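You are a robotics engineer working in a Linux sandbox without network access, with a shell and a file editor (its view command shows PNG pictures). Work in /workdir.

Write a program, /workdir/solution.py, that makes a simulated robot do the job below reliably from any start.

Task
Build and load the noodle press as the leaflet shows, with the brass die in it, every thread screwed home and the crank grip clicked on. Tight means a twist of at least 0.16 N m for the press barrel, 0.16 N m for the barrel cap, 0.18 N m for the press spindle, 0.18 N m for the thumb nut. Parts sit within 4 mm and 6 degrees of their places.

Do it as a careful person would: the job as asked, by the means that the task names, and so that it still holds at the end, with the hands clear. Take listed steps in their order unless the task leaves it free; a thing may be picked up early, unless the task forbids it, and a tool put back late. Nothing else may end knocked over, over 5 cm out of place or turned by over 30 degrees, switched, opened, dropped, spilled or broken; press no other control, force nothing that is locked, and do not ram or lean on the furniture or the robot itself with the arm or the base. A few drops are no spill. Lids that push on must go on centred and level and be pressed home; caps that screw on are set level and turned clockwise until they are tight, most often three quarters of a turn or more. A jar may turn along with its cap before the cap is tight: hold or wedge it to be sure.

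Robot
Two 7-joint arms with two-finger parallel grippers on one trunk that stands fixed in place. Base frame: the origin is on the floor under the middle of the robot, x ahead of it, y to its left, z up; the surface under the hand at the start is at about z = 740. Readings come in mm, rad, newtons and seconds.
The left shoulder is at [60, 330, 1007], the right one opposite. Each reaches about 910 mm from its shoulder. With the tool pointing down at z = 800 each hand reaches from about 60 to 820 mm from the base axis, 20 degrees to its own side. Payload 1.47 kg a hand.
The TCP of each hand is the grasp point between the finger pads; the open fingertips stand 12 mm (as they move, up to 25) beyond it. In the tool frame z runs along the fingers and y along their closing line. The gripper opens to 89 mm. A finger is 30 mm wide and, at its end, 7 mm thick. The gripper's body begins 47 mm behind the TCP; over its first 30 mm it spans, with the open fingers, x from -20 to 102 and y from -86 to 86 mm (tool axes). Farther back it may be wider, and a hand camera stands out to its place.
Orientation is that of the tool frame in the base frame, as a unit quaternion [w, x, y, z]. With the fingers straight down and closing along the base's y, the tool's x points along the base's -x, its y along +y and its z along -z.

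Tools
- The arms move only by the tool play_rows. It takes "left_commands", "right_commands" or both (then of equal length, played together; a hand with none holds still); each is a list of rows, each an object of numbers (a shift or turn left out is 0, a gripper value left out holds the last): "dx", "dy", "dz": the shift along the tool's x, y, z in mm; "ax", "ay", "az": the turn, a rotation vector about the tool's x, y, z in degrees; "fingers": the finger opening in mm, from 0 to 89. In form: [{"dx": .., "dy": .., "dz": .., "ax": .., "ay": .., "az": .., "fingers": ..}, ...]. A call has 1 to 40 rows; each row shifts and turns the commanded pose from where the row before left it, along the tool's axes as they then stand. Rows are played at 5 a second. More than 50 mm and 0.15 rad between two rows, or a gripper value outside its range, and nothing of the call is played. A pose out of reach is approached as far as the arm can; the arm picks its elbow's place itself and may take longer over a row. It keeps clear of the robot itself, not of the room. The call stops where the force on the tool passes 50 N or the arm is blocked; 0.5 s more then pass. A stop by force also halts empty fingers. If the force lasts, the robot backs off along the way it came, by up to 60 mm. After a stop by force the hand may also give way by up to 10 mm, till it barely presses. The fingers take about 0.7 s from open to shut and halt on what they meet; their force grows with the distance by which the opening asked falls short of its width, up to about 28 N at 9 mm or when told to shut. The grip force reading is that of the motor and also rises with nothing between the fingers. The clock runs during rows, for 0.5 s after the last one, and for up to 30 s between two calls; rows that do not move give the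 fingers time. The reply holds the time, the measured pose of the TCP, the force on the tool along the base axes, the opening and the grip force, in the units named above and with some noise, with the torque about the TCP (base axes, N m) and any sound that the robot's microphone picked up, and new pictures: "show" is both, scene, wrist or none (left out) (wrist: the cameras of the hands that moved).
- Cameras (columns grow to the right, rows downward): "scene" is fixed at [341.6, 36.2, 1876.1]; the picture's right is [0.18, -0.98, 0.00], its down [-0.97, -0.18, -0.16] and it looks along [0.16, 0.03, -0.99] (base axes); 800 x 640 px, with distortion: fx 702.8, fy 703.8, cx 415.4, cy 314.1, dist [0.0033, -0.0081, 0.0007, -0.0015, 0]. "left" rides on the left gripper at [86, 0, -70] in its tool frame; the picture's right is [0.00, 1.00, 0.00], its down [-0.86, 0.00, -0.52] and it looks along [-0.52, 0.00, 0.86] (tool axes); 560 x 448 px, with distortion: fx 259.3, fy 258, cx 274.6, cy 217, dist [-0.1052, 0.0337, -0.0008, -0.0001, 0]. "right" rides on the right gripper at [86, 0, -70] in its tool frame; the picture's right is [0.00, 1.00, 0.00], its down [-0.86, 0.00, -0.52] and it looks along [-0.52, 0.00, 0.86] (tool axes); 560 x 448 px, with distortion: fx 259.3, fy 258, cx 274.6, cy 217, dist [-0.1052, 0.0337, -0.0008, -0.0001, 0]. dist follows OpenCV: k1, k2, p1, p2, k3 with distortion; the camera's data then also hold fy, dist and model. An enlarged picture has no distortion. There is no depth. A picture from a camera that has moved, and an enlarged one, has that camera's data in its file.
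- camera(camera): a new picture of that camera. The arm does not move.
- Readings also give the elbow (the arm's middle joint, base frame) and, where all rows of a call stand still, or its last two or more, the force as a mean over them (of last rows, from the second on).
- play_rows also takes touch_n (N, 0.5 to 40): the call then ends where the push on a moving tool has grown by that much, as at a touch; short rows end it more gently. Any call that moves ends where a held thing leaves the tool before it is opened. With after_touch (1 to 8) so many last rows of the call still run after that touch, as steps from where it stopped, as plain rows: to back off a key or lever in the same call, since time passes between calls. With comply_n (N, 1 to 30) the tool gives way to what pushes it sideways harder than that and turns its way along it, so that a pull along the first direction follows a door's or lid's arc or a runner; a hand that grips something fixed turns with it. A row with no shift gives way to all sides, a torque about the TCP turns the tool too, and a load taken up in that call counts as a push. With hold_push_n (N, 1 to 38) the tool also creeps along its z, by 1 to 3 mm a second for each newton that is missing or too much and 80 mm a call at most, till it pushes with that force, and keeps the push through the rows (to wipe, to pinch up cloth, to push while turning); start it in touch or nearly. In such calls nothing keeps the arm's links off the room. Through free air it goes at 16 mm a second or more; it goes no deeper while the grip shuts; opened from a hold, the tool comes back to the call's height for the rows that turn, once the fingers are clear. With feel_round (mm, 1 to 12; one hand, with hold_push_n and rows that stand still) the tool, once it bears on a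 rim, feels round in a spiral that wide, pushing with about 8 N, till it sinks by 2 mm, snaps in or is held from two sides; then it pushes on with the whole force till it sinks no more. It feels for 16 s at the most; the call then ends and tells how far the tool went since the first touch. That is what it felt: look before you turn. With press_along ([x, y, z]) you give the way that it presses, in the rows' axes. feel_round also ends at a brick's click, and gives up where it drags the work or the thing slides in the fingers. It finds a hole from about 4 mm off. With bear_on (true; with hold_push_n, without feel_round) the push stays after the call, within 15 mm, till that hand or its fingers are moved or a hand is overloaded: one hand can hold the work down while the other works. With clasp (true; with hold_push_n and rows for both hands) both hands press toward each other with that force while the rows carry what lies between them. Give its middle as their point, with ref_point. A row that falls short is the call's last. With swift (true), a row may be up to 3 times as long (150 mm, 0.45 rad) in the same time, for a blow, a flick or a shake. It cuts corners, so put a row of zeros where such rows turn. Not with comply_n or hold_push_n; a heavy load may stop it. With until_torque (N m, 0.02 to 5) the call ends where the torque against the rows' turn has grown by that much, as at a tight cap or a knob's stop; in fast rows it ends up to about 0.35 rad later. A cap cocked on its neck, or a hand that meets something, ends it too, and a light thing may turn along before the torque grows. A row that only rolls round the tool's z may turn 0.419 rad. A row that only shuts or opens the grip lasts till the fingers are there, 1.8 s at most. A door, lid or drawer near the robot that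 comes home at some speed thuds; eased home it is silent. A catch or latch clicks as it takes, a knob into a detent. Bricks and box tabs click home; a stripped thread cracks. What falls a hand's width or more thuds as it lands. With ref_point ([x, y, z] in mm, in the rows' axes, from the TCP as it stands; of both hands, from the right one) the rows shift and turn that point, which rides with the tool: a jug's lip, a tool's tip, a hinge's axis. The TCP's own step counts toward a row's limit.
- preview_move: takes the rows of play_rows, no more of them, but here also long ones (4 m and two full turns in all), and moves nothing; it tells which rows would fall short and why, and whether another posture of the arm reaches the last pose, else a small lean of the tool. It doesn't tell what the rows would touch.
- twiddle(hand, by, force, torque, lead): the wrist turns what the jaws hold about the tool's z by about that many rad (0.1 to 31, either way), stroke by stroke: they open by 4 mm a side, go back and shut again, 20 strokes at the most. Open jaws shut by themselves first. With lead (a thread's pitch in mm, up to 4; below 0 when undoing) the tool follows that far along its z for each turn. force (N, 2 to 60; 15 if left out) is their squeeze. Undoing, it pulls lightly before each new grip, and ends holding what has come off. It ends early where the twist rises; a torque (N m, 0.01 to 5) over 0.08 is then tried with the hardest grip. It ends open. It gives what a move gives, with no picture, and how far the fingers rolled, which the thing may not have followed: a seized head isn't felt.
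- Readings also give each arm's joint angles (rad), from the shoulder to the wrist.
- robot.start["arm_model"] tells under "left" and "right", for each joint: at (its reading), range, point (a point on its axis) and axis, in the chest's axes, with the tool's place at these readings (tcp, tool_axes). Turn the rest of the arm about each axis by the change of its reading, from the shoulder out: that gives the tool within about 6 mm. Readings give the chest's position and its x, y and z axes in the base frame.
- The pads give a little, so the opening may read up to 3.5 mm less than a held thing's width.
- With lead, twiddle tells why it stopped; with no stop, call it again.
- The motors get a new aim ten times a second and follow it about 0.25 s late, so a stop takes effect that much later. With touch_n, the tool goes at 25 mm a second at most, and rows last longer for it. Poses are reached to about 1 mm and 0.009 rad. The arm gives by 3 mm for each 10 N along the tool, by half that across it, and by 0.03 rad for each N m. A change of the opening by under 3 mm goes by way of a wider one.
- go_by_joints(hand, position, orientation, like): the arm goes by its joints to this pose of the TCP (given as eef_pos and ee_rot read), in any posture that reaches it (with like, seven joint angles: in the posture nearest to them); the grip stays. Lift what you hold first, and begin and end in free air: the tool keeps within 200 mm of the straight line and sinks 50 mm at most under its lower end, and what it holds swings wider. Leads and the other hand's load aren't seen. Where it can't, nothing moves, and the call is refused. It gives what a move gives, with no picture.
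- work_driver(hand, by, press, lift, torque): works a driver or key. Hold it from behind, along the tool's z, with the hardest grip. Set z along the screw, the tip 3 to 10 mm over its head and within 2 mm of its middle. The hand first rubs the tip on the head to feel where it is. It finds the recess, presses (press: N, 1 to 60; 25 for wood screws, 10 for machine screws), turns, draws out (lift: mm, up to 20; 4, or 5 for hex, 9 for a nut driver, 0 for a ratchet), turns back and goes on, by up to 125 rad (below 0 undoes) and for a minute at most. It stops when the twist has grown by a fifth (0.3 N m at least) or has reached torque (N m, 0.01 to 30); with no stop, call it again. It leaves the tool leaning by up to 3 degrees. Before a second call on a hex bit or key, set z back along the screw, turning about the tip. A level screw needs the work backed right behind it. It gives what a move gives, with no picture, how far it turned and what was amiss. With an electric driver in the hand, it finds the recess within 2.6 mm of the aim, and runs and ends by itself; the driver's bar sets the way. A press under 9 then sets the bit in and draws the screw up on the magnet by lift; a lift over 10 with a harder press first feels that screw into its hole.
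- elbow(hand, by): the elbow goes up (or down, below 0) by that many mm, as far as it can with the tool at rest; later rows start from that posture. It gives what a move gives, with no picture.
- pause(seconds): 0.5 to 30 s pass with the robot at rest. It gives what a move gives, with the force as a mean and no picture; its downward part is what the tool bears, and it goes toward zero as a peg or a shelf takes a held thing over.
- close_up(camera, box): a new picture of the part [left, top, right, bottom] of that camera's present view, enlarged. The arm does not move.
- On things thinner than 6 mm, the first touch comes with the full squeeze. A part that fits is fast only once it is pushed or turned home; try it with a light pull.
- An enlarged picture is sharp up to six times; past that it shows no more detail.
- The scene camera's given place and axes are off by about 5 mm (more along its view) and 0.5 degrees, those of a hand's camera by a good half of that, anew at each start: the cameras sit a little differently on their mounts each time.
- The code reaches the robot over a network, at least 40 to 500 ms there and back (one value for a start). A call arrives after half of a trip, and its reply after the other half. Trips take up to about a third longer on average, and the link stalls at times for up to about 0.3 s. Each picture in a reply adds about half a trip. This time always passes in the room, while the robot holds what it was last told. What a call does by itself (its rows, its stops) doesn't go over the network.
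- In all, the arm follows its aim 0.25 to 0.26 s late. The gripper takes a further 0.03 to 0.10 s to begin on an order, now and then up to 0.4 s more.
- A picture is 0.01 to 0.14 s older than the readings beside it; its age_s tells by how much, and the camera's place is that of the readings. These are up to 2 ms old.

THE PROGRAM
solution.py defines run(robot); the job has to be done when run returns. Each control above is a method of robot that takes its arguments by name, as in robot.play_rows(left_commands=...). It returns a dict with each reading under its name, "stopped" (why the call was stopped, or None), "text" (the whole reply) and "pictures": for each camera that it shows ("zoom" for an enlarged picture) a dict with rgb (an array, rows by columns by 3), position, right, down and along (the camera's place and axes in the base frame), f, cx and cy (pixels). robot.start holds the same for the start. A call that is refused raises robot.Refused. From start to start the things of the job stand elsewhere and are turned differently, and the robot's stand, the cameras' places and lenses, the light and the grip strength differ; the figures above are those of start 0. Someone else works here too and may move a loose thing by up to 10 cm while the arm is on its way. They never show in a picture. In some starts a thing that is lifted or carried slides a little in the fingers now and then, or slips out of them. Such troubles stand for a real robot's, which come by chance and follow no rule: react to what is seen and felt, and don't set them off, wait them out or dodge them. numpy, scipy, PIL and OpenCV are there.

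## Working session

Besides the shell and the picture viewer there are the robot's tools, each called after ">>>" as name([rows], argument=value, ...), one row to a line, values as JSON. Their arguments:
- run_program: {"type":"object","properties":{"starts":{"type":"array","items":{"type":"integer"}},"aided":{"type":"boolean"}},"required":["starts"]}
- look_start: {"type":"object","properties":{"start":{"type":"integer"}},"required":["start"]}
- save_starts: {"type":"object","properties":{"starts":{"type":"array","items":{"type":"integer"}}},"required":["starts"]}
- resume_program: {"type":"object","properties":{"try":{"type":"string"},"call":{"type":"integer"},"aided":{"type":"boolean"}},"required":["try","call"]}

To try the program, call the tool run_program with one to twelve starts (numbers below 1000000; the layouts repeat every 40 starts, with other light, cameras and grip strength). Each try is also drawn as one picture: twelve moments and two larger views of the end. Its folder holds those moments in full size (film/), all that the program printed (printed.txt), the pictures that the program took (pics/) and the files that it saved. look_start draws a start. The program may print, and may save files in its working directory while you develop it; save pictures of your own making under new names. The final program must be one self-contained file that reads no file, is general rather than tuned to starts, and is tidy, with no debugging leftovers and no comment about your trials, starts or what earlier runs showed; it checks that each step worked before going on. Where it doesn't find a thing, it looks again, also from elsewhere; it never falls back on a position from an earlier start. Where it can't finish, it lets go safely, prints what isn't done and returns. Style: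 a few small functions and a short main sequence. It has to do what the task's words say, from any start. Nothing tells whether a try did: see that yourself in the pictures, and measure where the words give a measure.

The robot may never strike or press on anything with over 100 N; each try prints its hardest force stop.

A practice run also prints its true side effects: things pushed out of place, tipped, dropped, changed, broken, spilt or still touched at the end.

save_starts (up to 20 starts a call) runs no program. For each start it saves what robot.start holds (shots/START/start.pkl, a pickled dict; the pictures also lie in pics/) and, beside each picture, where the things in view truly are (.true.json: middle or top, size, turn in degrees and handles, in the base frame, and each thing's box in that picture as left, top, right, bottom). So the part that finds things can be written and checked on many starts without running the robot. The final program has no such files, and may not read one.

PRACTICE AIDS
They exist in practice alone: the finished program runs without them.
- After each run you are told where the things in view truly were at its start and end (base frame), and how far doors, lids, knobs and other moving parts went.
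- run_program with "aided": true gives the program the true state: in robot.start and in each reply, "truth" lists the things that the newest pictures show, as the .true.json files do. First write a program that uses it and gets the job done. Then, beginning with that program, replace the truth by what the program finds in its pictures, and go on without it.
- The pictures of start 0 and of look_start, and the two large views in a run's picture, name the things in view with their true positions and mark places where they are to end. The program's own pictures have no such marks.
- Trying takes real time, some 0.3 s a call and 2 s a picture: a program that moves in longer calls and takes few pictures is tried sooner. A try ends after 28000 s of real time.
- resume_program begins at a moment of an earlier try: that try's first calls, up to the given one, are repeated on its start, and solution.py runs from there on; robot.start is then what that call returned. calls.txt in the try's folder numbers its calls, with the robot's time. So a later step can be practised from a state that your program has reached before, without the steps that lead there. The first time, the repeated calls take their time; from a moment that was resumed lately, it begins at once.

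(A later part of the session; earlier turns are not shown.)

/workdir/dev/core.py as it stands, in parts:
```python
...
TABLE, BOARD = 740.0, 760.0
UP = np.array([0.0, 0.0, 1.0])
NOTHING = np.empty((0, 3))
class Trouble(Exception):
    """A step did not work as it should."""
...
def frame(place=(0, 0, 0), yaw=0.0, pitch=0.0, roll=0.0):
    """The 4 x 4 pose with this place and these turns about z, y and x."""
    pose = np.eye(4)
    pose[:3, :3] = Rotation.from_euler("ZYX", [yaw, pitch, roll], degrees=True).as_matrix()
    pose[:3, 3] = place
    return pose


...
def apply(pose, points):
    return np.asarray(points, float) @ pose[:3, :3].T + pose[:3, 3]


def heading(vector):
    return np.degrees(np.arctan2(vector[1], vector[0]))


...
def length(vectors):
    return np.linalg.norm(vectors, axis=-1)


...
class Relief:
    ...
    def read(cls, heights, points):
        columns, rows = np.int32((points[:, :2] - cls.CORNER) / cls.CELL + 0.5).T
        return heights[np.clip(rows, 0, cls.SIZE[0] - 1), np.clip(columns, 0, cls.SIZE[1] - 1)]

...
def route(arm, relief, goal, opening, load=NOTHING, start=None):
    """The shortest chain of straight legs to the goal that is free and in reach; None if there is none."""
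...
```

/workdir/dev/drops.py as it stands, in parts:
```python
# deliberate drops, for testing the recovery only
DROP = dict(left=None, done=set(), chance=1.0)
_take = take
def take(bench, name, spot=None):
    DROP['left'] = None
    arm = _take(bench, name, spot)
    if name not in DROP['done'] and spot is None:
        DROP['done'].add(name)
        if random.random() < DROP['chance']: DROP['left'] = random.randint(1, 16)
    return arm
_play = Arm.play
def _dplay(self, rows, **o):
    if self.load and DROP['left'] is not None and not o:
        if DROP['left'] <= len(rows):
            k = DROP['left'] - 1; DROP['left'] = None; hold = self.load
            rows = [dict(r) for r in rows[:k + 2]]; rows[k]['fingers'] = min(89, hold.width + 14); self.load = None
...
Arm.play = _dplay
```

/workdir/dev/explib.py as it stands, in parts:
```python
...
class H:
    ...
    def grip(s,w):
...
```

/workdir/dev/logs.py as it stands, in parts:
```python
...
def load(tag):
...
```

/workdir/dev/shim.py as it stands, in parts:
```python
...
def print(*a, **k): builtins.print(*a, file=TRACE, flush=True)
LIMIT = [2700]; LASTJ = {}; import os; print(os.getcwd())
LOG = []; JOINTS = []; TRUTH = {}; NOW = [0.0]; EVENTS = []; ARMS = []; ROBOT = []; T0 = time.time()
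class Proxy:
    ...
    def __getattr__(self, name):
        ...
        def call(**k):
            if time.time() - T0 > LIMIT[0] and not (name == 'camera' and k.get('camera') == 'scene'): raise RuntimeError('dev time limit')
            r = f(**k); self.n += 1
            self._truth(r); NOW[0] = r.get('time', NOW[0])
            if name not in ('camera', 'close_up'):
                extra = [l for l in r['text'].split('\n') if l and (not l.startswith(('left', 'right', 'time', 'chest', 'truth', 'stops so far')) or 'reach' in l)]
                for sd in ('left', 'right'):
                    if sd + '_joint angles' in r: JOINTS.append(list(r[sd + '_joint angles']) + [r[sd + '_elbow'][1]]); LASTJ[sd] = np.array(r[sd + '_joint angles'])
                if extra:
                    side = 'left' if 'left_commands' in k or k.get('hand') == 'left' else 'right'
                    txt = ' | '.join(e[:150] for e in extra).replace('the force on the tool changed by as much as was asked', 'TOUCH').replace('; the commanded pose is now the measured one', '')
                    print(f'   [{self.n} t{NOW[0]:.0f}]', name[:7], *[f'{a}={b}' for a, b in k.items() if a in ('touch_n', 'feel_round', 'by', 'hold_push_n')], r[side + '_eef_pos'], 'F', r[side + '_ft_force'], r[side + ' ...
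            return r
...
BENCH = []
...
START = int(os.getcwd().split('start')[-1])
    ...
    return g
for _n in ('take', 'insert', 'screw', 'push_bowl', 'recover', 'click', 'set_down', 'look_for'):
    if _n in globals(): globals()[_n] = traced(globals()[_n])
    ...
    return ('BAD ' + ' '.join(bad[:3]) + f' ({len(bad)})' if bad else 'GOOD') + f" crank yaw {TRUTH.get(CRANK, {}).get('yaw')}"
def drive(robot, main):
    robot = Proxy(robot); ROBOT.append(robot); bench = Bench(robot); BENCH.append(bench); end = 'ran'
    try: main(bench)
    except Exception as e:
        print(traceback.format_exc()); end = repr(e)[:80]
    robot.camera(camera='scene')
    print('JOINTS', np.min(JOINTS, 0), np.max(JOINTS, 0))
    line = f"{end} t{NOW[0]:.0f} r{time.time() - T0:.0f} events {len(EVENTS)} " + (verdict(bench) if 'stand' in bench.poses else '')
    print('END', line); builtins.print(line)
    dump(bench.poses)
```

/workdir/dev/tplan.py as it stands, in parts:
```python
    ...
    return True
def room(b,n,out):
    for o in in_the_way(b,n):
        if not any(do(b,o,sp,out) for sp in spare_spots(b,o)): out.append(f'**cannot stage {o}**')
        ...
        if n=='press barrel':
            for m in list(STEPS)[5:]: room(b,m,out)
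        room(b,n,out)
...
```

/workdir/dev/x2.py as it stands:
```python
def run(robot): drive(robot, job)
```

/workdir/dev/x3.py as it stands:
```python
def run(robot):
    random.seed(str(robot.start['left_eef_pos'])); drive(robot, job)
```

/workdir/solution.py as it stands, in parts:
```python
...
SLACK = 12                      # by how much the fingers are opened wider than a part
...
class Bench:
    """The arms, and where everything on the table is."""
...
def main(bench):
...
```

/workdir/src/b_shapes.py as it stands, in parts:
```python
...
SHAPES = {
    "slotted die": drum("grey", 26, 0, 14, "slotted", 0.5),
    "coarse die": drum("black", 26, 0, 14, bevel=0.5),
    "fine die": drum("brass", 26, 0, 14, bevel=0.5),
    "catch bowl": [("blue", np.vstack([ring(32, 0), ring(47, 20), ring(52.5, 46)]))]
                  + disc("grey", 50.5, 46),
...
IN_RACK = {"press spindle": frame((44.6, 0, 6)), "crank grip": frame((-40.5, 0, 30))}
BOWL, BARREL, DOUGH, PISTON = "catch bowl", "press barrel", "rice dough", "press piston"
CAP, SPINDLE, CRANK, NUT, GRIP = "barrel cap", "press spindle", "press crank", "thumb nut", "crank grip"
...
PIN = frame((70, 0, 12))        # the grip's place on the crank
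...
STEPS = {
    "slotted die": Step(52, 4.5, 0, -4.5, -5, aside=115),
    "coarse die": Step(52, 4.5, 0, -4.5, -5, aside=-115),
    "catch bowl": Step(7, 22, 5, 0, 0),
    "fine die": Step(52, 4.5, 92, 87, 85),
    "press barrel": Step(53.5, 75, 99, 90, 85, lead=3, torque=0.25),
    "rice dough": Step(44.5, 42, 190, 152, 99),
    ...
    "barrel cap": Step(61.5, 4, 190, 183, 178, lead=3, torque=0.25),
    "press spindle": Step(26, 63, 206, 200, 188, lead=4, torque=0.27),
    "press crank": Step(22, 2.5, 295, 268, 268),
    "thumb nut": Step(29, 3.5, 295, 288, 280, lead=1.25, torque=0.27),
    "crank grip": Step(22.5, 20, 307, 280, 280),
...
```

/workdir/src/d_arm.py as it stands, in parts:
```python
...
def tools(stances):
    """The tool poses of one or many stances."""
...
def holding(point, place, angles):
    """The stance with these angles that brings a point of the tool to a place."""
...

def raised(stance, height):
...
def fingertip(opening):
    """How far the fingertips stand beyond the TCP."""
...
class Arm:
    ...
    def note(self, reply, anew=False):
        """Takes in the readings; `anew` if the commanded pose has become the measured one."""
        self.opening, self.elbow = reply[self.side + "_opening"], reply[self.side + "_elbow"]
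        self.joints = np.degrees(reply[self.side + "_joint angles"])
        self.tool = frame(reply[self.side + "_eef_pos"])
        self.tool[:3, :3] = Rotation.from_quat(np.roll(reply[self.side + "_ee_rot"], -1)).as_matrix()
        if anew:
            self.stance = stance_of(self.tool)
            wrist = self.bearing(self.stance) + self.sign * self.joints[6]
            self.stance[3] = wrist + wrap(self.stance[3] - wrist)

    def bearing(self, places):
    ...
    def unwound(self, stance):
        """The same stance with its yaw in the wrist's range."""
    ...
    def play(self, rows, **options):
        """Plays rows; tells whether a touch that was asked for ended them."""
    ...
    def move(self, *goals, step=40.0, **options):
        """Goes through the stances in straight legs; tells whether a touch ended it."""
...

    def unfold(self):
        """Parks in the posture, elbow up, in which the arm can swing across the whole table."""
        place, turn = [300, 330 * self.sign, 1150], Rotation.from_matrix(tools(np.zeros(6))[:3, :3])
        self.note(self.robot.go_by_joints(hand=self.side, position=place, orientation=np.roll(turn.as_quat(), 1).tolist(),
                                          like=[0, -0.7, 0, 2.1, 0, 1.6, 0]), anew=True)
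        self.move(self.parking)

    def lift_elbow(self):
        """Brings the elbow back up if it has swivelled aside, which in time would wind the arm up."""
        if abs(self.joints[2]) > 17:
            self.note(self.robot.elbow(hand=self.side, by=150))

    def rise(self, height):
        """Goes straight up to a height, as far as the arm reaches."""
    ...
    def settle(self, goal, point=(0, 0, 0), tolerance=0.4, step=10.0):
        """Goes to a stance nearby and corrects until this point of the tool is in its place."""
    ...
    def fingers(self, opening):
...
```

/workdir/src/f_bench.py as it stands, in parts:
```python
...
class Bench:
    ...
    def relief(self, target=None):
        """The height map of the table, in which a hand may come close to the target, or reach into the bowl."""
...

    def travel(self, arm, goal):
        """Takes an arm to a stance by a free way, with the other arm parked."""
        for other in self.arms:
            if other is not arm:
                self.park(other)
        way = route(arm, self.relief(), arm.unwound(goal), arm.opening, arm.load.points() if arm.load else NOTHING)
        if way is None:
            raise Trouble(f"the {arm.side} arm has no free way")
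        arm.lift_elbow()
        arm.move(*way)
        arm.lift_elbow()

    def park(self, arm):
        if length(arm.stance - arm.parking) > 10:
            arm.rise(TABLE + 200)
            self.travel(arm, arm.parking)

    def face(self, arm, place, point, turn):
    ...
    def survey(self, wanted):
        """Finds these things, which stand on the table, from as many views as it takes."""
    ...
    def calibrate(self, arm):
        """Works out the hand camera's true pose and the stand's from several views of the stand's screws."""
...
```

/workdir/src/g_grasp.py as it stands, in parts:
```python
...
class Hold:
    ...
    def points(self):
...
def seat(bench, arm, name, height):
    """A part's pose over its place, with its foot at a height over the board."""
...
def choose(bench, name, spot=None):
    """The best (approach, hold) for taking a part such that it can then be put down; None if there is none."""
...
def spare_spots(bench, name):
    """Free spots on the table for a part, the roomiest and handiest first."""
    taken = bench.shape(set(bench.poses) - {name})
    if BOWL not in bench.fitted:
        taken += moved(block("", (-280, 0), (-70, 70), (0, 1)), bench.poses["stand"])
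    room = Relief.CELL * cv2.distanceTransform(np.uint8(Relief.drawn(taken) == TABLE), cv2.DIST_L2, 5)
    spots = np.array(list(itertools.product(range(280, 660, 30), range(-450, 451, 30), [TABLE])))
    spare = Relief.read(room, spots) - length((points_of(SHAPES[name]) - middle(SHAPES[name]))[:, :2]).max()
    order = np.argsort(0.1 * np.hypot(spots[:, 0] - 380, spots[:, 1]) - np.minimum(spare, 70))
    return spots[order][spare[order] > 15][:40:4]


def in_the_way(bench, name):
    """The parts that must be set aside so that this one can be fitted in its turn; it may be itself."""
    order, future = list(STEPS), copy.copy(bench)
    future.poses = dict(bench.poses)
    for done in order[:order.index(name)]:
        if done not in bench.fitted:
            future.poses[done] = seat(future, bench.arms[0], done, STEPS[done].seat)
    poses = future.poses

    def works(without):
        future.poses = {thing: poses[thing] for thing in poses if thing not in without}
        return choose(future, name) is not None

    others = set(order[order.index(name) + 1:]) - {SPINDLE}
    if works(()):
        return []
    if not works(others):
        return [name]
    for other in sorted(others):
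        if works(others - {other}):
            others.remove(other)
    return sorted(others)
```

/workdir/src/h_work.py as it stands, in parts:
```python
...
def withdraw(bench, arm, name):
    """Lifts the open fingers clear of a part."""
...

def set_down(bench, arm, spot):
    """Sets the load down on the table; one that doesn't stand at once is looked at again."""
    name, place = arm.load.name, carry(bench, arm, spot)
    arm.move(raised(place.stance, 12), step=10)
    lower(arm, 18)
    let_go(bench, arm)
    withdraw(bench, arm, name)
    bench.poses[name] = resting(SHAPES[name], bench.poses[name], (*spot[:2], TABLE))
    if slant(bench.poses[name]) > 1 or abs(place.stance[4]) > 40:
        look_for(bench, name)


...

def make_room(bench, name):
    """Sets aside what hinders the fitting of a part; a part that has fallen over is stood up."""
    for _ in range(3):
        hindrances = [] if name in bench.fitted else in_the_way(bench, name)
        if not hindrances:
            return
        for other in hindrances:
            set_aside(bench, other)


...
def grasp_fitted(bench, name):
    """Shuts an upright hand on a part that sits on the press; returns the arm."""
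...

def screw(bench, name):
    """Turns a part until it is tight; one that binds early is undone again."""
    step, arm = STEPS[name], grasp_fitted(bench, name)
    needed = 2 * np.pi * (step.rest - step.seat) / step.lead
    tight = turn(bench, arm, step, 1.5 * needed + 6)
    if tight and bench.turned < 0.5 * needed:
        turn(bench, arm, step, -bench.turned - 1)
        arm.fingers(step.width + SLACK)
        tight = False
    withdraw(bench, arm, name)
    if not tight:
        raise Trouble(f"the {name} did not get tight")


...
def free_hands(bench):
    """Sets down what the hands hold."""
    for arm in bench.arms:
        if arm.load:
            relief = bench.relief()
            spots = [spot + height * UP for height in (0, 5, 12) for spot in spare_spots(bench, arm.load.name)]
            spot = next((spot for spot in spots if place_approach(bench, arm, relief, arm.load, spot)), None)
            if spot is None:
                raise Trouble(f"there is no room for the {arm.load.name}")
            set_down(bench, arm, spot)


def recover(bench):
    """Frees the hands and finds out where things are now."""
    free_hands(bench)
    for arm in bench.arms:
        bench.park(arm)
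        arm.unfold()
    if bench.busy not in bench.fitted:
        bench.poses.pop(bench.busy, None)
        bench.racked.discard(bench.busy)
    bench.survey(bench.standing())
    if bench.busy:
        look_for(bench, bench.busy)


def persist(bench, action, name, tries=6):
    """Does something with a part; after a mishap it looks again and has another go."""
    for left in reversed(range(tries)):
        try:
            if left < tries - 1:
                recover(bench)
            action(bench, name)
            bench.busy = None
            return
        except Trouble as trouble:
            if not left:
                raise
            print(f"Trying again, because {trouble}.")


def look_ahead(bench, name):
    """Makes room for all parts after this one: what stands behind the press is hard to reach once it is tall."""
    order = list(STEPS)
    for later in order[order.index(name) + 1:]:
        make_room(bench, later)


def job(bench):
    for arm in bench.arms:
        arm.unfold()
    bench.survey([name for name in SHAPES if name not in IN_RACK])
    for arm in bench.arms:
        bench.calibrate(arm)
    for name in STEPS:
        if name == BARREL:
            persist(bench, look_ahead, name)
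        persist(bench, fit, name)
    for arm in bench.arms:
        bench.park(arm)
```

```bash
cd /workdir; for s in 81 46; do grep -h "^tw[0-9]\|^nut \|^gripped\|^turned\|^open\|^end\|^curve\|^spindle t\|^crank on" runs/028_start$s/trace.txt | cut -c1-400; echo; done; grep -h "travel\|elbow" runs/028_start3/trace.txt | cut -c1-170 | sed -n 1,60p
```

```text
spindle tight t579 [('l cap', -72.0, 0, 952.0), ('indle', -89.0, 0, 1001.0), ('crank', 87.0, 0, 759.0), ('b nut', 70.0, 0, 747.0)]
gripped t593 [('l cap', -72.0, 0, 952.0), ('indle', -89.0, 0, 1001.0), ('crank', 87.0, 0, 759.0), ('b nut', 70.0, 0, 747.0)]
curve 1 29.3:0.22 28.1:0.23 27.2:0.2 26.4:0.3 25.3:0.27 24.2:0.26 23.1:0.22 22.3:0.3 21.2:0.24 20.2:0.27 19.1:0.23 18.3:0.21 17.2:0.23 16.0:0.09 15.1:0.08 13.9:0.14 13.3:0.19 12.2:0.28 11.3:0.32
turned on t616 [('l cap', -74.0, 0, 952.0), ('indle', -94.0, 0, 1001.0), ('crank', 87.0, 0, 759.0), ('b nut', 70.0, 0, 747.0)]
open t618 [('l cap', -74.0, 0, 952.0), ('indle', -94.0, 0, 1001.0), ('crank', 87.0, 0, 759.0), ('b nut', 70.0, 0, 747.0)]
crank on t682 [('l cap', -74.0, 0, 952.0), ('indle', -94.0, 0, 1001.0), ('crank', -89.0, 8, 1044.0), ('b nut', 70.0, 0, 747.0)]
nut on t733 [('l cap', -74.0, 0, 952.0), ('indle', -94.0, 0, 1001.0), ('crank', -88.0, 8, 1044.0), ('b nut', 85.0, 0, 1055.0)]
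tw0 t753 [('l cap', -74.0, 0, 952.0), ('indle', -94.0, 0, 1001.0), ('crank', -85.0, 9, 1044.0), ('b nut', 159.0, 0, 1054.0)]
tw1 t780 [('l cap', -74.0, 0, 952.0), ('indle', -94.0, 0, 1001.0), ('crank', -82.0, 11, 1043.0), ('b nut', -127.0, 0, 1053.0)]
tw2 t800 [('l cap', -74.0, 0, 952.0), ('indle', -94.0, 0, 1001.0), ('crank', -81.0, 12, 1043.0), ('b nut', -53.0, 0, 1052.0)]
tw3 t827 [('l cap', -74.0, 0, 952.0), ('indle', -94.0, 0, 1001.0), ('crank', -81.0, 9, 1044.0), ('b nut', 23.0, 0, 1051.0)]
tw4 t855 [('l cap', -74.0, 0, 952.0), ('indle', -94.0, 0, 1001.0), ('crank', -83.0, 7, 1045.0), ('b nut', 107.0, 0, 1050.0)]
tw5 t874 [('l cap', -74.0, 0, 952.0), ('indle', -94.0, 0, 1001.0), ('crank', -85.0, 4, 1046.0), ('b nut', -178.0, 0, 1049.0)]
tw6 t902 [('l cap', -74.0, 0, 952.0), ('indle', -94.0, 0, 1001.0), ('crank', -86.0, 2, 1047.0), ('b nut', -104.0, 0, 1048.0)]
tw7 t929 [('l cap', -75.0, 0, 952.0), ('indle', -95.0, 0, 1001.0), ('crank', -87.0, 0, 1047.0), ('b nut', 58.0, 0, 1048.0)]
gripped t930 [('l cap', -75.0, 0, 952.0), ('indle', -95.0, 0, 1001.0), ('crank', -87.0, 0, 1047.0), ('b nut', 58.0, 0, 1048.0)]
curve 1 35.4:0.24 34.4:0.27 33.6:0.42
nut turned on t934 [('l cap', -76.0, 0, 952.0), ('indle', -96.0, 0, 1001.0), ('crank', -88.0, 0, 1047.0), ('b nut', 57.0, 0, 1048.0)]
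open t936 [('l cap', -76.0, 0, 952.0), ('indle', -95.0, 0, 1001.0), ('crank', -88.0, 0, 1047.0), ('b nut', 57.0, 0, 1048.0)]
end t941 [('l cap', -76.0, 0, 952.0), ('indle', -95.0, 0, 1001.0), ('crank', -88.0, 0, 1047.0), ('b nut', 57.0, 0, 1048.0)]

spindle tight t659 [('l cap', -88.0, 0, 952.0), ('indle', -59.0, 0, 1001.0), ('crank', 92.0, 0, 759.0), ('b nut', 18.0, 0, 747.0)]
gripped t676 [('l cap', -88.0, 0, 952.0), ('indle', -59.0, 0, 1001.0), ('crank', 92.0, 0, 759.0), ('b nut', 18.0, 0, 747.0)]
curve -1 31.0:-0.25 32.0:-0.29 33.0:-0.27 33.9:-0.22 34.9:-0.28 35.9:-0.26 36.9:-0.22 38.0:-0.21 39.0:-0.25 40.0:-0.18 40.9:-0.2 41.9:-0.18 42.9:-0.19 44.2:-0.21
turned back t695 [('l cap', -88.0, 0, 952.0), ('indle', -45.0, 0, 1001.0), ('crank', 92.0, 0, 759.0), ('b nut', 18.0, 0, 747.0)]
curve 1 43.8:0.18 42.6:0.2 41.8:0.18 40.6:0.2 40.0:0.2 38.8:0.18 37.8:0.24 36.7:0.22 35.7:0.27 34.8:0.23 33.7:0.25 32.8:0.23 31.8:0.25 30.7:0.21 29.9:0.26 28.8:0.25 27.8:0.24 26.8:0.23 25.7:0.18 25.1:0.23 23.8:0.17 22.5:0.21 21.9:0.17 20.4:0.1 19.6:0.09 18.6:0.14 17.8:0.16 17.0:0.2 15.9:0.29
turned on t733 [('l cap', -88.0, 0, 952.0), ('indle', -59.0, 0, 1001.0), ('crank', 92.0, 0, 759.0), ('b nut', 18.0, 0, 747.0)]
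open t735 [('l cap', -88.0, 0, 952.0), ('indle', -59.0, 0, 1001.0), ('crank', 92.0, 0, 759.0), ('b nut', 18.0, 0, 747.0)]
crank on t802 [('l cap', -88.0, 0, 952.0), ('indle', -59.0, 0, 1001.0), ('crank', -89.0, 8, 1044.0), ('b nut', 18.0, 0, 747.0)]
nut on t853 [('l cap', -88.0, 0, 952.0), ('indle', -59.0, 0, 1001.0), ('crank', -90.0, 8, 1044.0), ('b nut', 8.0, 0, 1055.0)]
tw0 t890 [('l cap', -88.0, 0, 952.0), ('indle', -59.0, 0, 1001.0), ('crank', -91.0, 8, 1044.0), ('b nut', 81.0, 0, 1054.0)]
tw1 t918 [('l cap', -88.0, 0, 952.0), ('indle', -59.0, 0, 1001.0), ('crank', -92.0, 8, 1044.0), ('b nut', 155.0, 0, 1053.0)]
tw2 t938 [('l cap', -88.0, 0, 952.0), ('indle', -59.0, 0, 1001.0), ('crank', -94.0, 8, 1044.0), ('b nut', -131.0, 0, 1052.0)]
tw3 t966 [('l cap', -88.0, 0, 952.0), ('indle', -59.0, 0, 1001.0), ('crank', -98.0, 9, 1044.0), ('b nut', -57.0, 0, 1051.0)]
tw4 t994 [('l cap', -88.0, 0, 952.0), ('indle', -59.0, 0, 1001.0), ('crank', -100.0, 7, 1045.0), ('b nut', 17.0, 0, 1050.0)]
tw5 t1014 [('l cap', -88.0, 0, 952.0), ('indle', -59.0, 0, 1001.0), ('crank', -101.0, 4, 1046.0), ('b nut', 92.0, 0, 1049.0)]
tw6 t1042 [('l cap', -88.0, 0, 952.0), ('indle', -59.0, 0, 1001.0), ('crank', -101.0, 2, 1047.0), ('b nut', 166.0, 0, 1048.0)]
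tw7 t1068 [('l cap', -88.0, 0, 952.0), ('indle', -59.0, 0, 1001.0), ('crank', -102.0, 0, 1047.0), ('b nut', -23.0, 0, 1048.0)]
gripped t1070 [('l cap', -88.0, 0, 952.0), ('indle', -59.0, 0, 1001.0), ('crank', -102.0, 0, 1047.0), ('b nut', -23.0, 0, 1048.0)]
curve 1 43.2:0.32 42.3:0.4 41.6:0.48
nut turned on t1074 [('l cap', -88.0, 0, 952.0), ('indle', -59.0, 0, 1001.0), ('crank', -102.0, 0, 1047.0), ('b nut', -24.0, 0, 1048.0)]

   [8 t52] elbow by=150 [477.9, -156.9, 989.3] F [-0.1, -1.7, -0.5] 88.8 left hand out of reach, approached as far as the arm can: row 1
   elbow left [ 0.4  0.7  0.7  1.2 -0.5  1.4 -1.8] -> [ 0.7  0.6  0.2  1.2 -0.1  1.3 -2. ] 1.4s moved 0.2
   travel left [ 481. -157.  992. -168.   -2.    3.] J [ 0.7  0.6  0.2  1.2 -0.1  1.3 -2. ]
   travel left [ 435.  -97.  930. -103.   -0.   -0.] J [ 0.8  0.4  0.   1.7 -0.   1.1 -0.9]
   travel left [ 525. -110.  992.  -43.    4.    0.] J [ 0.8  0.5 -0.1  1.3  0.1  1.3 -0. ]
   travel left [507. -21. 930.  17.  -0.   0.] J [ 0.9  0.4 -0.3  1.7  0.1  1.1  0.9]
   [21 t71] elbow by=150 [567.2, -63.0, 990.2] F [-0.3, -0.5, 0.2] 88.8 left hand out of reach, approached as far as the arm can: row 1
   elbow left [ 1.   0.6 -0.5  1.2  0.3  1.3  1.9] -> [ 0.8  0.6 -0.2  1.2  0.1  1.3  2. ] 1.2s moved 0.5
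   travel left [570. -63. 992.  82.  -2.  -3.] J [ 0.8  0.6 -0.2  1.2  0.1  1.3  2. ]
   [26 t80] elbow by=150 [179.6, 470.3, 1151.9] F [0.5, -0.6, -0.3] 88.8 left hand out of reach, approached as far as the arm can: row 1
   elbow left [ 0.4 -1.2 -0.4  2.1 -0.4  2.1  2.1] -> [-0.6 -0.9 -0.1  2.2 -0.1  1.9  1.4] 1.7s moved 0.6
   travel left [ 180.  470. 1150.  120.    0.    0.] J [-0.6 -0.9 -0.1  2.2 -0.1  1.9  1.4]
   [28 t85] elbow by=150 [579.1, -139.0, 988.3] F [-0.6, -0.2, -0.2] 88.8 right hand out of reach, approached as far as the arm can: row 1
   elbow right [-0.5  0.4  1.   1.6 -0.4  1.3  2.3] -> [ 0.   0.3  0.4  1.6 -0.1  1.2  2.1] 1.4s moved 0.9
   travel right [ 580. -140.  990.  -98.   -0.   -0.] J [ 0.   0.3  0.4  1.6 -0.1  1.2  2.1]
   [31 t88] elbow by=150 [579.0, -139.2, 988.0] F [0.0, 0.5, 0.5] 88.8 right hand out of reach, approached as far as the arm can: row 1
   elbow right [ 0.   0.3  0.4  1.6 -0.1  1.2  2.1] -> [ 0.   0.3  0.4  1.6 -0.1  1.2  2.1] 1.8s moved 0.0
   [33 t92] elbow by=150 [491.4, -170.1, 929.2] F [-0.1, -0.5, -0.2] 88.8 right hand out of reach, approached as far as the arm can: row 1
   elbow right [-0.1  0.   0.5  2.1 -0.   1.   0.9] -> [-0.1  0.   0.5  2.1 -0.   1.   0.9] 0.9s moved 0.2
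   travel right [ 493. -170.  930.  -33.   -0.    0.] J [-0.1  0.   0.5  2.1 -0.   1.   0.9]
   [36 t94] elbow by=150 [491.4, -170.1, 929.2] F [0.7, 1.1, -0.1] 88.8 right hand out of reach, approached as far as the arm can: row 1
   elbow right [-0.1  0.   0.5  2.1 -0.   1.   0.9] -> [-0.1  0.   0.5  2.1 -0.   1.   0.9] 1.7s moved 0.0
   [38 t98] elbow by=150 [548.6, -82.8, 989.2] F [0.2, -0.5, 0.6] 88.8 right hand out of reach, approached as far as the arm can: row 1
   elbow right [-0.   0.3  0.6  1.7 -0.2  1.2  0.1] -> [-0.   0.3  0.6  1.7 -0.2  1.2  0.1] 0.9s moved 0.2
   travel right [551. -83. 990.  27.  -0.   0.] J [-0.   0.3  0.6  1.7 -0.2  1.2  0.1]
   [41 t100] elbow by=150 [548.6, -82.8, 989.2] F [-0.1, 0.4, -0.2] 88.8 right hand out of reach, approached as far as the arm can: row 1
   elbow right [-0.   0.3  0.6  1.7 -0.2  1.2  0.1] -> [-0.   0.3  0.6  1.7 -0.2  1.2  0.1] 1.7s moved 0.0
   [43 t104] elbow by=150 [444.6, -77.9, 928.8] F [-0.4, 0.1, 0.1] 88.8 right hand out of reach, approached as far as the arm can: row 1
   elbow right [-0.1  0.   0.7  2.1 -0.   1.  -0.9] -> [-0.1  0.   0.7  2.1 -0.   1.  -0.9] 0.9s moved 0.3
   travel right [446. -77. 930.  87.  -0.   0.] J [-0.1  0.   0.7  2.1 -0.   1.  -0.9]
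   [46 t106] elbow by=150 [444.6, -77.9, 928.8] F [-0.5, 0.1, -0.2] 88.8 right hand out of reach, approached as far as the arm can: row 1
   elbow right [-0.1  0.   0.7  2.1 -0.   1.  -0.9] -> [-0.1  0.   0.7  2.1 -0.   1.  -0.9] 1.7s moved 0.0
   [48 t110] elbow by=150 [521.1, -25.6, 988.3] F [-0.1, 0.2, -0.3] 88.8 right hand out of reach, approached as far as the arm can: row 1
   elbow right [-0.1  0.4  0.8  1.6 -0.3  1.3 -1.9] -> [ 0.1  0.3  0.5  1.6 -0.2  1.2 -2. ] 1.2s moved 0.5
   travel right [522. -25. 990. 152.  -0.   0.] J [ 0.1  0.3  0.5  1.6 -0.2  1.2 -2. ]
   [53 t119] elbow by=150 [521.0, -25.5, 988.1] F [-0.1, 0.0, 0.4] 88.8 right hand out of reach, approached as far as the arm can: row 1
   elbow right [ 0.1  0.3  0.5  1.6 -0.2  1.2 -2. ] -> [ 0.1  0.3  0.5  1.6 -0.2  1.2 -2. ] 1.0s moved 0.1
   travel right [ 180. -470. 1150. -120.    0.    0.] J [-1.  -0.9  0.1  2.2  0.1  1.9  1.1]
   travel left [541. 300. 796.  -0.   0.   0.] J [-0.   0.3  0.1  2.2 -0.1  0.6  0.1]
   travel left [544. 297. 796.   0.   0.   0.] J [-0.   0.3  0.1  2.2 -0.1  0.6  0.1]
   travel left [515.  14. 913.  90.  -0.   0.] J [ 0.6  0.3  0.1  1.8 -0.   1.   2.2]
   travel left [444.  63. 869. -35.  -0.   0.] J [ 0.4  0.1  0.3  2.2 -0.   0.8  0. ]
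   travel left [ 180.  470. 1150.  120.    0.    0.] J [-0.5 -1.  -0.2  2.2 -0.1  1.9  1.5]
   [94 t197] elbow by=150 [532.8, 145.6, 797.5] F [-0.7, -0.5, 0.0] 63.9 right hand out of reach, approached as far as the arm can: row 1
   elbow right [-1.8 -0.9  2.4  1.6  0.9  0.8 -0.5] -> [-2.  -0.8  2.8  1.6  0.4  0.6 -0.3] 1.3s moved 0.7
   travel right [535. 146. 799.  45.  15.   0.] J [-2.  -0.8  2.8  1.6  0.4  0.6 -0.3]
   [98 t202] elbow by=150 [533.1, 145.2, 797.3] F [0.4, -0.4, -0.2] 63.9 right hand out of reach, approached as far as the arm can: row 1
   elbow right [-2.  -0.8  2.8  1.6  0.4  0.6 -0.3] -> [-2.2 -0.7  3.   1.6  0.2  0.6 -0.1] 1.1s moved 0.2
   [100 t204] elbow by=150 [535.6, 147.6, 797.4] F [0.7, 0.0, -0.2] 63.9 right hand out of reach, approached as far as the arm can: row 1
   elbow right [-2.2 -0.7  3.   1.6  0.2  0.6 -0.1] -> [-2.2 -0.7  3.   1.6  0.2  0.6 -0.1] 0.9s moved 0.2
   travel right [538. 148. 799.  45.  15.   0.] J [-2.2 -0.7  3.   1.6  0.2  0.6 -0.1]
   [113 t219] elbow by=150 [536.0, 146.2, 798.0] F [-0.6, 0.8, -0.4] 51.4 right hand out of reach, approached as far as the arm can: row 1
   elbow right [-2.  -0.8  2.7  1.6  0.5  0.6 -0.3] -> [-2.1 -0.7  2.8  1.6  0.4  0.6 -0.2] 1.3s moved 0.6
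   [115 t223] elbow by=150 [515.1, -217.3, 914.6] F [-0.1, -0.7, -0.1] 51.4 right hand out of reach, approached as far as the arm can: row 1
   elbow right [-1.9  0.   2.1  2.3  0.3  0.8 -1.4] -> [-1.9  0.   2.1  2.3  0.3  0.8 -1.4] 0.9s moved 0.5
   travel right [ 514. -217.  916.   75.   15.    0.] J [-1.9  0.   2.1  2.3  0.3  0.8 -1.4]
   [131 t243] elbow by=150 [514.6, -217.0, 810.0] F [-0.3, 0.4, 0.3] 62.3 right hand out of reach, approached as far as the arm can: row 1
   elbow right [-2.1 -0.3  2.3  2.3  0.8  0.7 -1.8] -> [-2.4 -0.2  2.5  2.3  0.7  0.6 -1.7] 1.2s moved 0.1
   [133 t247] elbow by=150 [431.1, -236.0, 868.7] F [0.0, 1.2, -0.2] 62.3 right hand out of reach, approached as far as the arm can: row 1
   elbow right [-2.3  0.2  2.5  2.5 -0.1  0.8  0.1] -> [-2.3  0.2  2.5  2.5 -0.1  0.8  0.1] 0.9s moved 0.2
```

```bash
cd /workdir; cp -r src /tmp/src_before; python - <<'EOF'
import re
def sub(path, old, new, count=1):
    s = open(path).read()
    assert s.count(old) >= 1, (path, old)
    assert count != 1 or s.count(old) == 1, (path, old, s.count(old))
    open(path, 'w').write(s.replace(old, new))

# posture
sub('src/d_arm.py', '''    def unfold(self):
        """Parks in the posture, elbow up, in which the arm can swing across the whole table."""
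        place, turn = [300, 330 * self.sign, 1150], Rotation.from_matrix(tools(np.zeros(6))[:3, :3])
        self.note(self.robot.go_by_joints(hand=self.side, position=place, orientation=np.roll(turn.as_quat(), 1).tolist(),
                                          like=[0, -0.7, 0, 2.1, 0, 1.6, 0]), anew=True)
        self.move(self.parking)

    def lift_elbow(self):
        """Brings the elbow back up if it has swivelled aside, which in time would wind the arm up."""
        if abs(self.joints[2]) > 17:
            self.note(self.robot.elbow(hand=self.side, by=150))
''', '''    def is_parked(self):
        return length(self.stance - self.parking) < 10

    def unfold(self, bearing):
        """Takes up the posture, elbow up, from which the arm reaches out toward a bearing."""
        tool = tools((*apply(frame(self.shoulder, bearing), (240, 0, 143)), bearing, 0, 0))
        turn = np.roll(Rotation.from_matrix(tool[:3, :3]).as_quat(), 1)
        posture = [float(-self.sign * np.radians(bearing)), -0.7, 0, 2.1, 0, 1.6, 0]
        self.note(self.robot.go_by_joints(hand=self.side, position=tool[:3, 3].tolist(), orientation=turn.tolist(),
                                          like=posture), anew=True)

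    def lift_elbow(self):
        """Brings the elbow back up if it has swivelled aside, which in time would wind the arm up."""
        if abs(self.joints[2]) > 26 and abs(self.joints[1]) > 14:
            self.note(self.robot.elbow(hand=self.side, by=150))
''')
sub('src/f_bench.py', '''    def travel(self, arm, goal):
        """Takes an arm to a stance by a free way, with the other arm parked."""
        for other in self.arms:
            if other is not arm:
                self.park(other)
        way = route(arm, self.relief(), arm.unwound(goal), arm.opening, arm.load.points() if arm.load else NOTHING)
        if way is None:
            raise Trouble(f"the {arm.side} arm has no free way")
        arm.lift_elbow()
        arm.move(*way)
        arm.lift_elbow()

    def park(self, arm):
        if length(arm.stance - arm.parking) > 10:
            arm.rise(TABLE + 200)
            self.travel(arm, arm.parking)
''', '''    def steer(self, arm, goal):
        """Takes an arm to a stance by a free way."""
        way = route(arm, self.relief(), arm.unwound(goal), arm.opening, arm.load.points() if arm.load else NOTHING)
        if way is None:
            raise Trouble(f"the {arm.side} arm has no free way")
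        arm.move(*way)
        arm.lift_elbow()

    def park(self, arm):
        if not arm.is_parked():
            arm.rise(TABLE + 200)
            self.steer(arm, arm.parking)

    def travel(self, arm, goal):
        """Takes an arm to a stance, with the other arm parked; one that is wound up starts afresh."""
        for other in self.arms:
            if other is not arm or abs(arm.joints[2]) > 75 and not arm.load:
                self.park(other)
        if arm.is_parked() and length(goal - arm.parking) > 10:
            arm.unfold(arm.bearing(goal))
        self.steer(arm, goal)
''')
sub('src/h_work.py', '''    for arm in bench.arms:
        bench.park(arm)
        arm.unfold()
    if bench.busy not in''', '''    if bench.busy not in''')

# margins
sub('src/g_grasp.py', '''    spots = np.array(list(itertools.product(range(280, 660, 30), range(-450, 451, 30), [TABLE])))
''', '''    front = max(280, int(bench.poses["stand"][0, 3]) - 250)
    spots = np.array(list(itertools.product(range(front, 660, 30), range(-450, 451, 30), [TABLE])))
''')
sub('src/g_grasp.py', '''def in_the_way(bench, name):
    """The parts that must be set aside so that this one can be fitted in its turn; it may be itself."""
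''', '''def in_the_way(bench, name, margin):
    """The parts that must be set aside so that this one can be fitted in its turn; it may be itself.

    The fitting has to work too if the part stands farther off by `margin`."""
''')
sub('src/g_grasp.py', '''    def works(without):
        future.poses = {thing: poses[thing] for thing in poses if thing not in without}
        return choose(future, name) is not None
''', '''    def works(without):
        future.poses = {thing: poses[thing] for thing in poses if thing not in without}
        for shift in {(margin, margin, 0), (margin, -margin, 0)}:
            future.poses[name] = frame(shift) @ poses[name]
            if choose(future, name) is None:
                return False
        return True
''')
sub('src/h_work.py', '''def make_room(bench, name):''', '''def make_room(bench, name, margin=0):''')
sub('src/h_work.py', '''else in_the_way(bench, name)''', '''else in_the_way(bench, name, margin)''')
sub('src/h_work.py', '''        make_room(bench, later)
''', '''        make_room(bench, later, 12 * (bench.poses[later][0, 3] > bench.poses["stand"][0, 3] and later not in IN_RACK))
''')
sub('dev/tplan.py', '''def room(b,n,out):
    for o in in_the_way(b,n):''', '''def room(b,n,out,margin=0):
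    for o in in_the_way(b,n,margin):''')
sub('dev/tplan.py', '''room(b,m,out)''', '''room(b,m,out,12*(b.poses[m][0,3]>b.poses['stand'][0,3] and m not in IN_RACK))''')

# torques
sub('src/b_shapes.py', 'lead=3, torque=0.25', 'lead=3, torque=0.35', count=2)
sub('src/b_shapes.py', 'lead=4, torque=0.27', 'lead=4, torque=0.32')
sub('src/b_shapes.py', 'lead=1.25, torque=0.27', 'lead=1.25, torque=0.3')

# the crank
sub('src/h_work.py', '''def screw(bench, name):
    """Turns a part until it is tight; one that binds early is undone again."""
    step, arm = STEPS[name], grasp_fitted(bench, name)
    needed = 2 * np.pi * (step.rest - step.seat) / step.lead
    tight = turn(bench, arm, step, 1.5 * needed + 6)
''', '''def true_crank(bench, arm):
    """Swings the loose crank into line with the board by closing the fingers on either side of its pin."""
    pin = apply(seat(bench, arm, CRANK, STEPS[CRANK].seat) @ PIN, 11 * UP)
    stances = [arm.unwound(holding((0, 0, fingertip(10)), pin, (heading(arm.stand[:3, 0]) + yaw, 0, 0))) for yaw in (-90, 90)]
    stance = min(stances, key=lambda stance: abs(stance[3] - arm.bearing(stance)))
    arm.fingers(70)
    bench.travel(arm, raised(stance, 50))
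    arm.settle(raised(stance, 50))
    if not arm.move(stance, step=4, touch_n=4):
        arm.settle(stance)
        arm.play([{"fingers": float(opening)} for opening in (50, 42, 34, 26, 18, 10, 10, 10)])
        arm.fingers(40)
    arm.move(raised(stance, 50), step=15)


def screw(bench, name):
    """Turns a part until it is tight; one that binds early is undone again."""
    step, arm, tight = STEPS[name], grasp_fitted(bench, name), False
    needed = 2 * np.pi * (step.rest - step.seat) / step.lead
    if name == NUT:         # the crank wanders until the nut is nearly home
        tight = turn(bench, arm, step, needed - 10 - bench.turned)
        if not tight:
            withdraw(bench, arm, name)
            true_crank(bench, arm)
            bench.poses[name] = seat(bench, arm, name, step.seat + 2)
            arm = grasp_fitted(bench, name)
    tight = tight or turn(bench, arm, step, 1.5 * needed + 6)
''')

# the main sequence
s = open('src/h_work.py').read()
s = s[:s.index('def job(bench):')] + '''def get_ready(bench):
    """Parks the arms, finds everything and calibrates the hands' cameras."""
    for arm in bench.arms:
        arm.unfold(0)
        arm.move(arm.parking)
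    bench.survey([name for name in SHAPES if name not in IN_RACK])
    for arm in bench.arms:
        bench.calibrate(arm)


def job(bench):
    get_ready(bench)
    for name in STEPS:
        if name == BARREL:
            persist(bench, look_ahead, name)
        persist(bench, fit, name)
    for arm in bench.arms:
        bench.park(arm)
'''
open('src/h_work.py', 'w').write(s)
EOF
bash dev/build.sh dev/shim.py dev/x2.py; cd dev; (OMP_NUM_THREADS=1 python tplan.py "range(0,10)" > /tmp/p1.txt &  OMP_NUM_THREADS=1 python tplan.py "range(10,20)" > /tmp/p2.txt; wait); cat /tmp/p1.txt /tmp/p2.txt | cut -c1-420
```

```text
0 [515.  50.] 49 die l15/13+17|die l-15/15+17|bowl r0/26+27|die l0/6+6|barr l0/7+7|doug l0/6+7|pist r0/6+6|cap r45/26+24|spin l0/8+7|cran r0/7+14|nut l15/16+12|grip r15/15+15
1 [515. -50.] 73 die l15/12+16|die l-15/12+23|barr l0/7+7 ->[520. 240.] w53.5|bowl l0/26+27|die l0/6+6|barr l0/7+7|doug r0/6+7|pist r15/14+12|cap r0/8+6|spin r0/8+7|cran r0/9+11|nut r0/8+6|grip r15/15+15
2 [565. 100.] 49 die l0/6+19|die l0/7+18|bowl r0/26+27|die l15/14+12|nut l30/22+18 ->[375.   0.] w29|barr l0/7+7|doug r15/12+13|pist l0/9+6|cap l0/6+6|spin l15/15+13|cran r30/22+24|nut l0/6+7|grip r15/12+16
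3 [ 515. -100.] 72 die l0/6+20|die r0/7+19|doug l0/6+6 ->[520. 150.] w44.5|bowl l0/27+27|die r0/7+6|cran r15/16+12 ->[310. -60.] w8|barr r0/7+7|doug r0/7+7|pist r-15/12+12|cap r0/6+6|spin r0/7+7|cran r0/8+13|nut r30/29+18|grip r0/10+6
4 [515.  50.] 53 die l15/13+17|die l-15/14+17|bowl r0/26+27|die l0/6+6|barr l0/7+7|doug l0/7+7|pist r0/6+6|cap r0/6+6|spin r15/15+13|cran l0/11+11|nut r0/6+9|grip r0/8+8
5 [515. -50.] 59 die l15/13+16|die r15/15+17|bowl l0/26+27|die l0/7+6|cran r0/7+6 ->[310.   0.] w8|nut r45/52+24 ->[340. 120.] w29|barr l0/7+7|doug l15/12+13|pist r0/6+6|cap r0/6+6|spin r0/9+7|cran r0/8+11|nut r0/6+6|grip r0/8+6
6 [ 515. -100.] 41 die l0/6+20|die r15/13+18|bowl l0/26+27|die l0/6+6|barr r0/7+7|doug l0/6+9|pist r0/6+6|cap r15/15+12|spin r0/7+7|cran r0/9+11|nut r15/17+12|grip r0/7+6
7 [515.   0.] 44 die l15/12+16|die l0/9+17|bowl l0/27+27|die r15/15+12|barr l0/7+7|doug r0/6+7|pist r0/6+6|cap r0/9+6|spin r0/7+9|cran r15/14+17|nut l15/19+12|grip r0/6+6
8 [515. -50.] 47 die l15/14+16|die l-15/12+23|bowl l0/26+27|die r0/9+6|barr l0/10+7|doug r0/6+7|pist r0/6+6|cap l15/14+12|spin r0/7+7|cran r0/11+11|nut r0/6+6|grip r0/6+6
9 [515.   0.] 62 die r0/6+17|die l0/6+17|bowl l0/26+27|die l0/8+6|cran r0/9+6 ->[310.  90.] w8|barr l0/7+7|doug r30/20+19|pist l0/6+6|cap r0/6+6|spin r0/7+9|cran r0/8+12|nut r15/14+12|grip r0/6+6
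10 [515. -50.] 67 die l-15/12+18|die l15/12+24|doug l0/6+6 ->[ 340. -210.] w44.5|bowl l0/26+27|die r30/19+18|barr l0/7+7|doug l0/6+7|pist r0/6+6|cap r0/7+6|spin r0/7+7|cran r0/12+11|nut l0/9+9|grip r0/6+6
11 [565.   0.] 62 die l15/13+16|die l0/6+20|doug r0/6+6 ->[375. 180.] w44.5|bowl l0/27+27|die l15/13+12|barr l0/7+7|doug r0/6+8|pist r0/6+6|cap r0/6+7|spin r15/14+13|cran r0/7+14|nut r30/21+18|grip r15/18+15
12 [565.   0.] 47 die l15/12+16|die l0/6+20|bowl r0/28+27|die l0/7+6|barr l30/22+19|doug r0/6+8|pist r15/13+12|cap r0/10+7|spin r0/10+11|cran r15/17+18|nut r0/7+9|grip r0/9+9
13 [515. -50.] 56 die l15/12+16|die r15/12+17|bowl l0/26+27|die r0/6+6|cran r0/9+6 ->[310.   0.] w8|barr l0/6+7|doug r0/6+7|pist r0/6+6|cap l0/10+6|spin r0/7+7|cran r0/7+11|nut r0/6+6|grip r0/6+6
14 [515. -50.] 57 die l15/12+16|die r15/12+17|bowl l0/26+27|die l0/9+6|cran r30/21+19 ->[310.   0.] w8|barr r15/14+13|doug r0/6+7|pist r0/6+6|cap r0/7+6|spin r0/7+7|cran r0/8+13|nut r0/6+6|grip r0/6+6
15 [565.   0.] 48 die l0/7+19|die l0/7+20|bowl l0/26+27|die l0/34+6|cran r15/14+12 ->[375.  90.] w8|barr l0/7+7|doug r30/22+19|pist r0/6+6|cap r0/6+7|spin r0/8+11|cran l0/7+14|nut r0/6+9|grip r0/6+9
16 [515.   0.] 42 die l0/6+19|die l0/6+17|bowl r0/26+27|die l0/10+6|barr r30/20+19|doug l0/11+7|pist r0/6+6|cap r0/6+6|spin r0/9+9|cran r0/8+14|nut r15/13+12|grip r0/6+6
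17 [515.  50.] 56 die l15/12+17|die l15/12+19|barr l0/6+7 ->[ 280. -180.] w53.5|bowl l0/26+27|die l15/13+12|barr l0/7+7|doug l0/6+7|pist r15/12+12|cap r0/6+6|spin l0/9+7|cran r0/9+14|nut r30/20+18|grip r0/6+8
18 [565. -50.] 45 die l15/12+16|die r15/14+17|bowl l0/26+27|die l0/8+6|cran r30/21+19 ->[375.   0.] w8|barr l15/16+13|doug r0/6+7|pist r0/6+6|cap r0/6+6|spin r0/9+9|cran r0/9+13|nut l15/16+13|grip r0/7+8
19 [ 565. -100.] 45 die l0/10+20|die r0/11+19|bowl l0/26+27|die l0/8+8|cran r30/21+19 ->[375.   0.] w8|barr l0/7+10|doug r0/6+7|pist r0/6+6|cap r30/20+18|spin r0/7+8|cran r0/8+12|nut r15/15+12|grip r0/6+7
```

```bash
cd /workdir; python - <<'EOF'
def sub(path, old, new, count=1):
    s = open(path).read()
    assert s.count(old) == count, (path, old, s.count(old))
    open(path, 'w').write(s.replace(old, new))
sub('src/d_arm.py', '''        self.joints = np.degrees(reply[self.side + "_joint angles"])
''', '''        self.joints, self.squeeze = np.degrees(reply[self.side + "_joint angles"]), reply[self.side + "_grasp_force"]
''')
sub('src/h_work.py', '''    """Sets down what the hands hold."""''', '''    """Sets down what the hands carry, and lets go of what they only grip."""''')
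sub('src/h_work.py', '''            set_down(bench, arm, spot)


def recover''', '''            set_down(bench, arm, spot)
        elif arm.squeeze > 10:
            arm.fingers(arm.opening + SLACK)


def recover''')
sub('src/h_work.py', '''def persist(bench, action, name, tries=6):
    """Does something with a part; after a mishap it looks again and has another go."""''', '''def persist(bench, action, *names, tries=6):
    """Does something; after a mishap it looks again and has another go."""''')
sub('src/h_work.py', '''            action(bench, name)
''', '''            action(bench, *names)
''')
sub('src/h_work.py', '''        except Trouble as trouble:
            if not left:''', '''        except (Trouble, bench.robot.Refused) as trouble:
            if not left:''')
s = open('src/h_work.py').read()
s = s[:s.index('def look_ahead(')] + '''# ---------------------------------------------------------------- the job

def get_ready(bench):
    """Parks the arms, finds everything and calibrates the hands' cameras."""
    for arm in bench.arms:
        arm.rise(TABLE + 300)
        arm.unfold(0)
        arm.move(arm.parking)
    bench.survey([name for name in SHAPES if name not in IN_RACK])
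    for arm in bench.arms:
        bench.calibrate(arm)


def look_ahead(bench, names):
    """Makes room for these parts now: what stands behind the press is hard to reach once it is tall."""
    for name in names:
        behind = name not in IN_RACK and bench.poses[name][0, 3] > bench.poses["stand"][0, 3]
        make_room(bench, name, margin=12 * behind)


def stand_back(bench):
    free_hands(bench)
    for arm in bench.arms:
        bench.park(arm)


def run(robot):
    bench, to_do = Bench(robot), list(STEPS)
    try:
        persist(bench, get_ready)
        while to_do:
            if to_do[0] == BARREL:
                persist(bench, look_ahead, to_do[1:])
            persist(bench, fit, to_do[0])
            to_do.pop(0)
        print("The press is built and loaded.")
    except (Trouble, robot.Refused) as trouble:
        print(f"Stopped, because {trouble}. Not done: {', '.join(to_do)}.")
    try:
        stand_back(bench)
    except (Trouble, robot.Refused) as trouble:
        print(f"The hands are not clear, because {trouble}.")
'''
open('src/h_work.py', 'w').write(s)

sub('dev/shim.py', '''def drive(robot, main):
    robot = Proxy(robot); ROBOT.append(robot); bench = Bench(robot); BENCH.append(bench); end = 'ran'
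    try: main(bench)
    except Exception as e:
        print(traceback.format_exc()); end = repr(e)[:80]
''', '''_Bench_init = Bench.__init__
def _binit(self, robot):
    _Bench_init(self, robot); BENCH.append(self)
Bench.__init__ = _binit
_run = run
def drive(robot, main=None):
    robot = Proxy(robot); ROBOT.append(robot); end = 'ran'
    try: main(Bench(robot)) if main else _run(robot)
    except Exception as e:
        print(traceback.format_exc()); end = repr(e)[:80]
    bench = BENCH[0]
''')
sub('dev/shim.py', "'set_down', 'look_for'):", "'set_down', 'look_for', 'true_crank'):")
sub('dev/shim.py', "            if name not in ('camera', 'close_up'):", "            COUNT[name] = COUNT.get(name, 0) + 1\n            if name not in ('camera', 'close_up'):")
sub('dev/shim.py', "LIMIT = [2700];", "LIMIT = [2700]; COUNT = {};")
sub('dev/shim.py', "print('JOINTS', np.min(JOINTS, 0), np.max(JOINTS, 0))", "print('JOINTS', np.min(JOINTS, 0), np.max(JOINTS, 0), COUNT)")
sub('dev/shim.py', "if extra:", "if extra and name != 'elbow':")
open('dev/x2.py','w').write('def run(robot): drive(robot)\n')
open('dev/x3.py','w').write('''def run(robot):
    LIMIT[0] = 3300; DROP['chance'] = 0.6 * (START >= 80)
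    random.seed(START); drive(robot)
''')
EOF
bash dev/build.sh dev/shim.py dev/drops.py dev/x3.py; python -c "
import ast;ast.parse(open('solution.py').read())"
```

```text
(no output)
```

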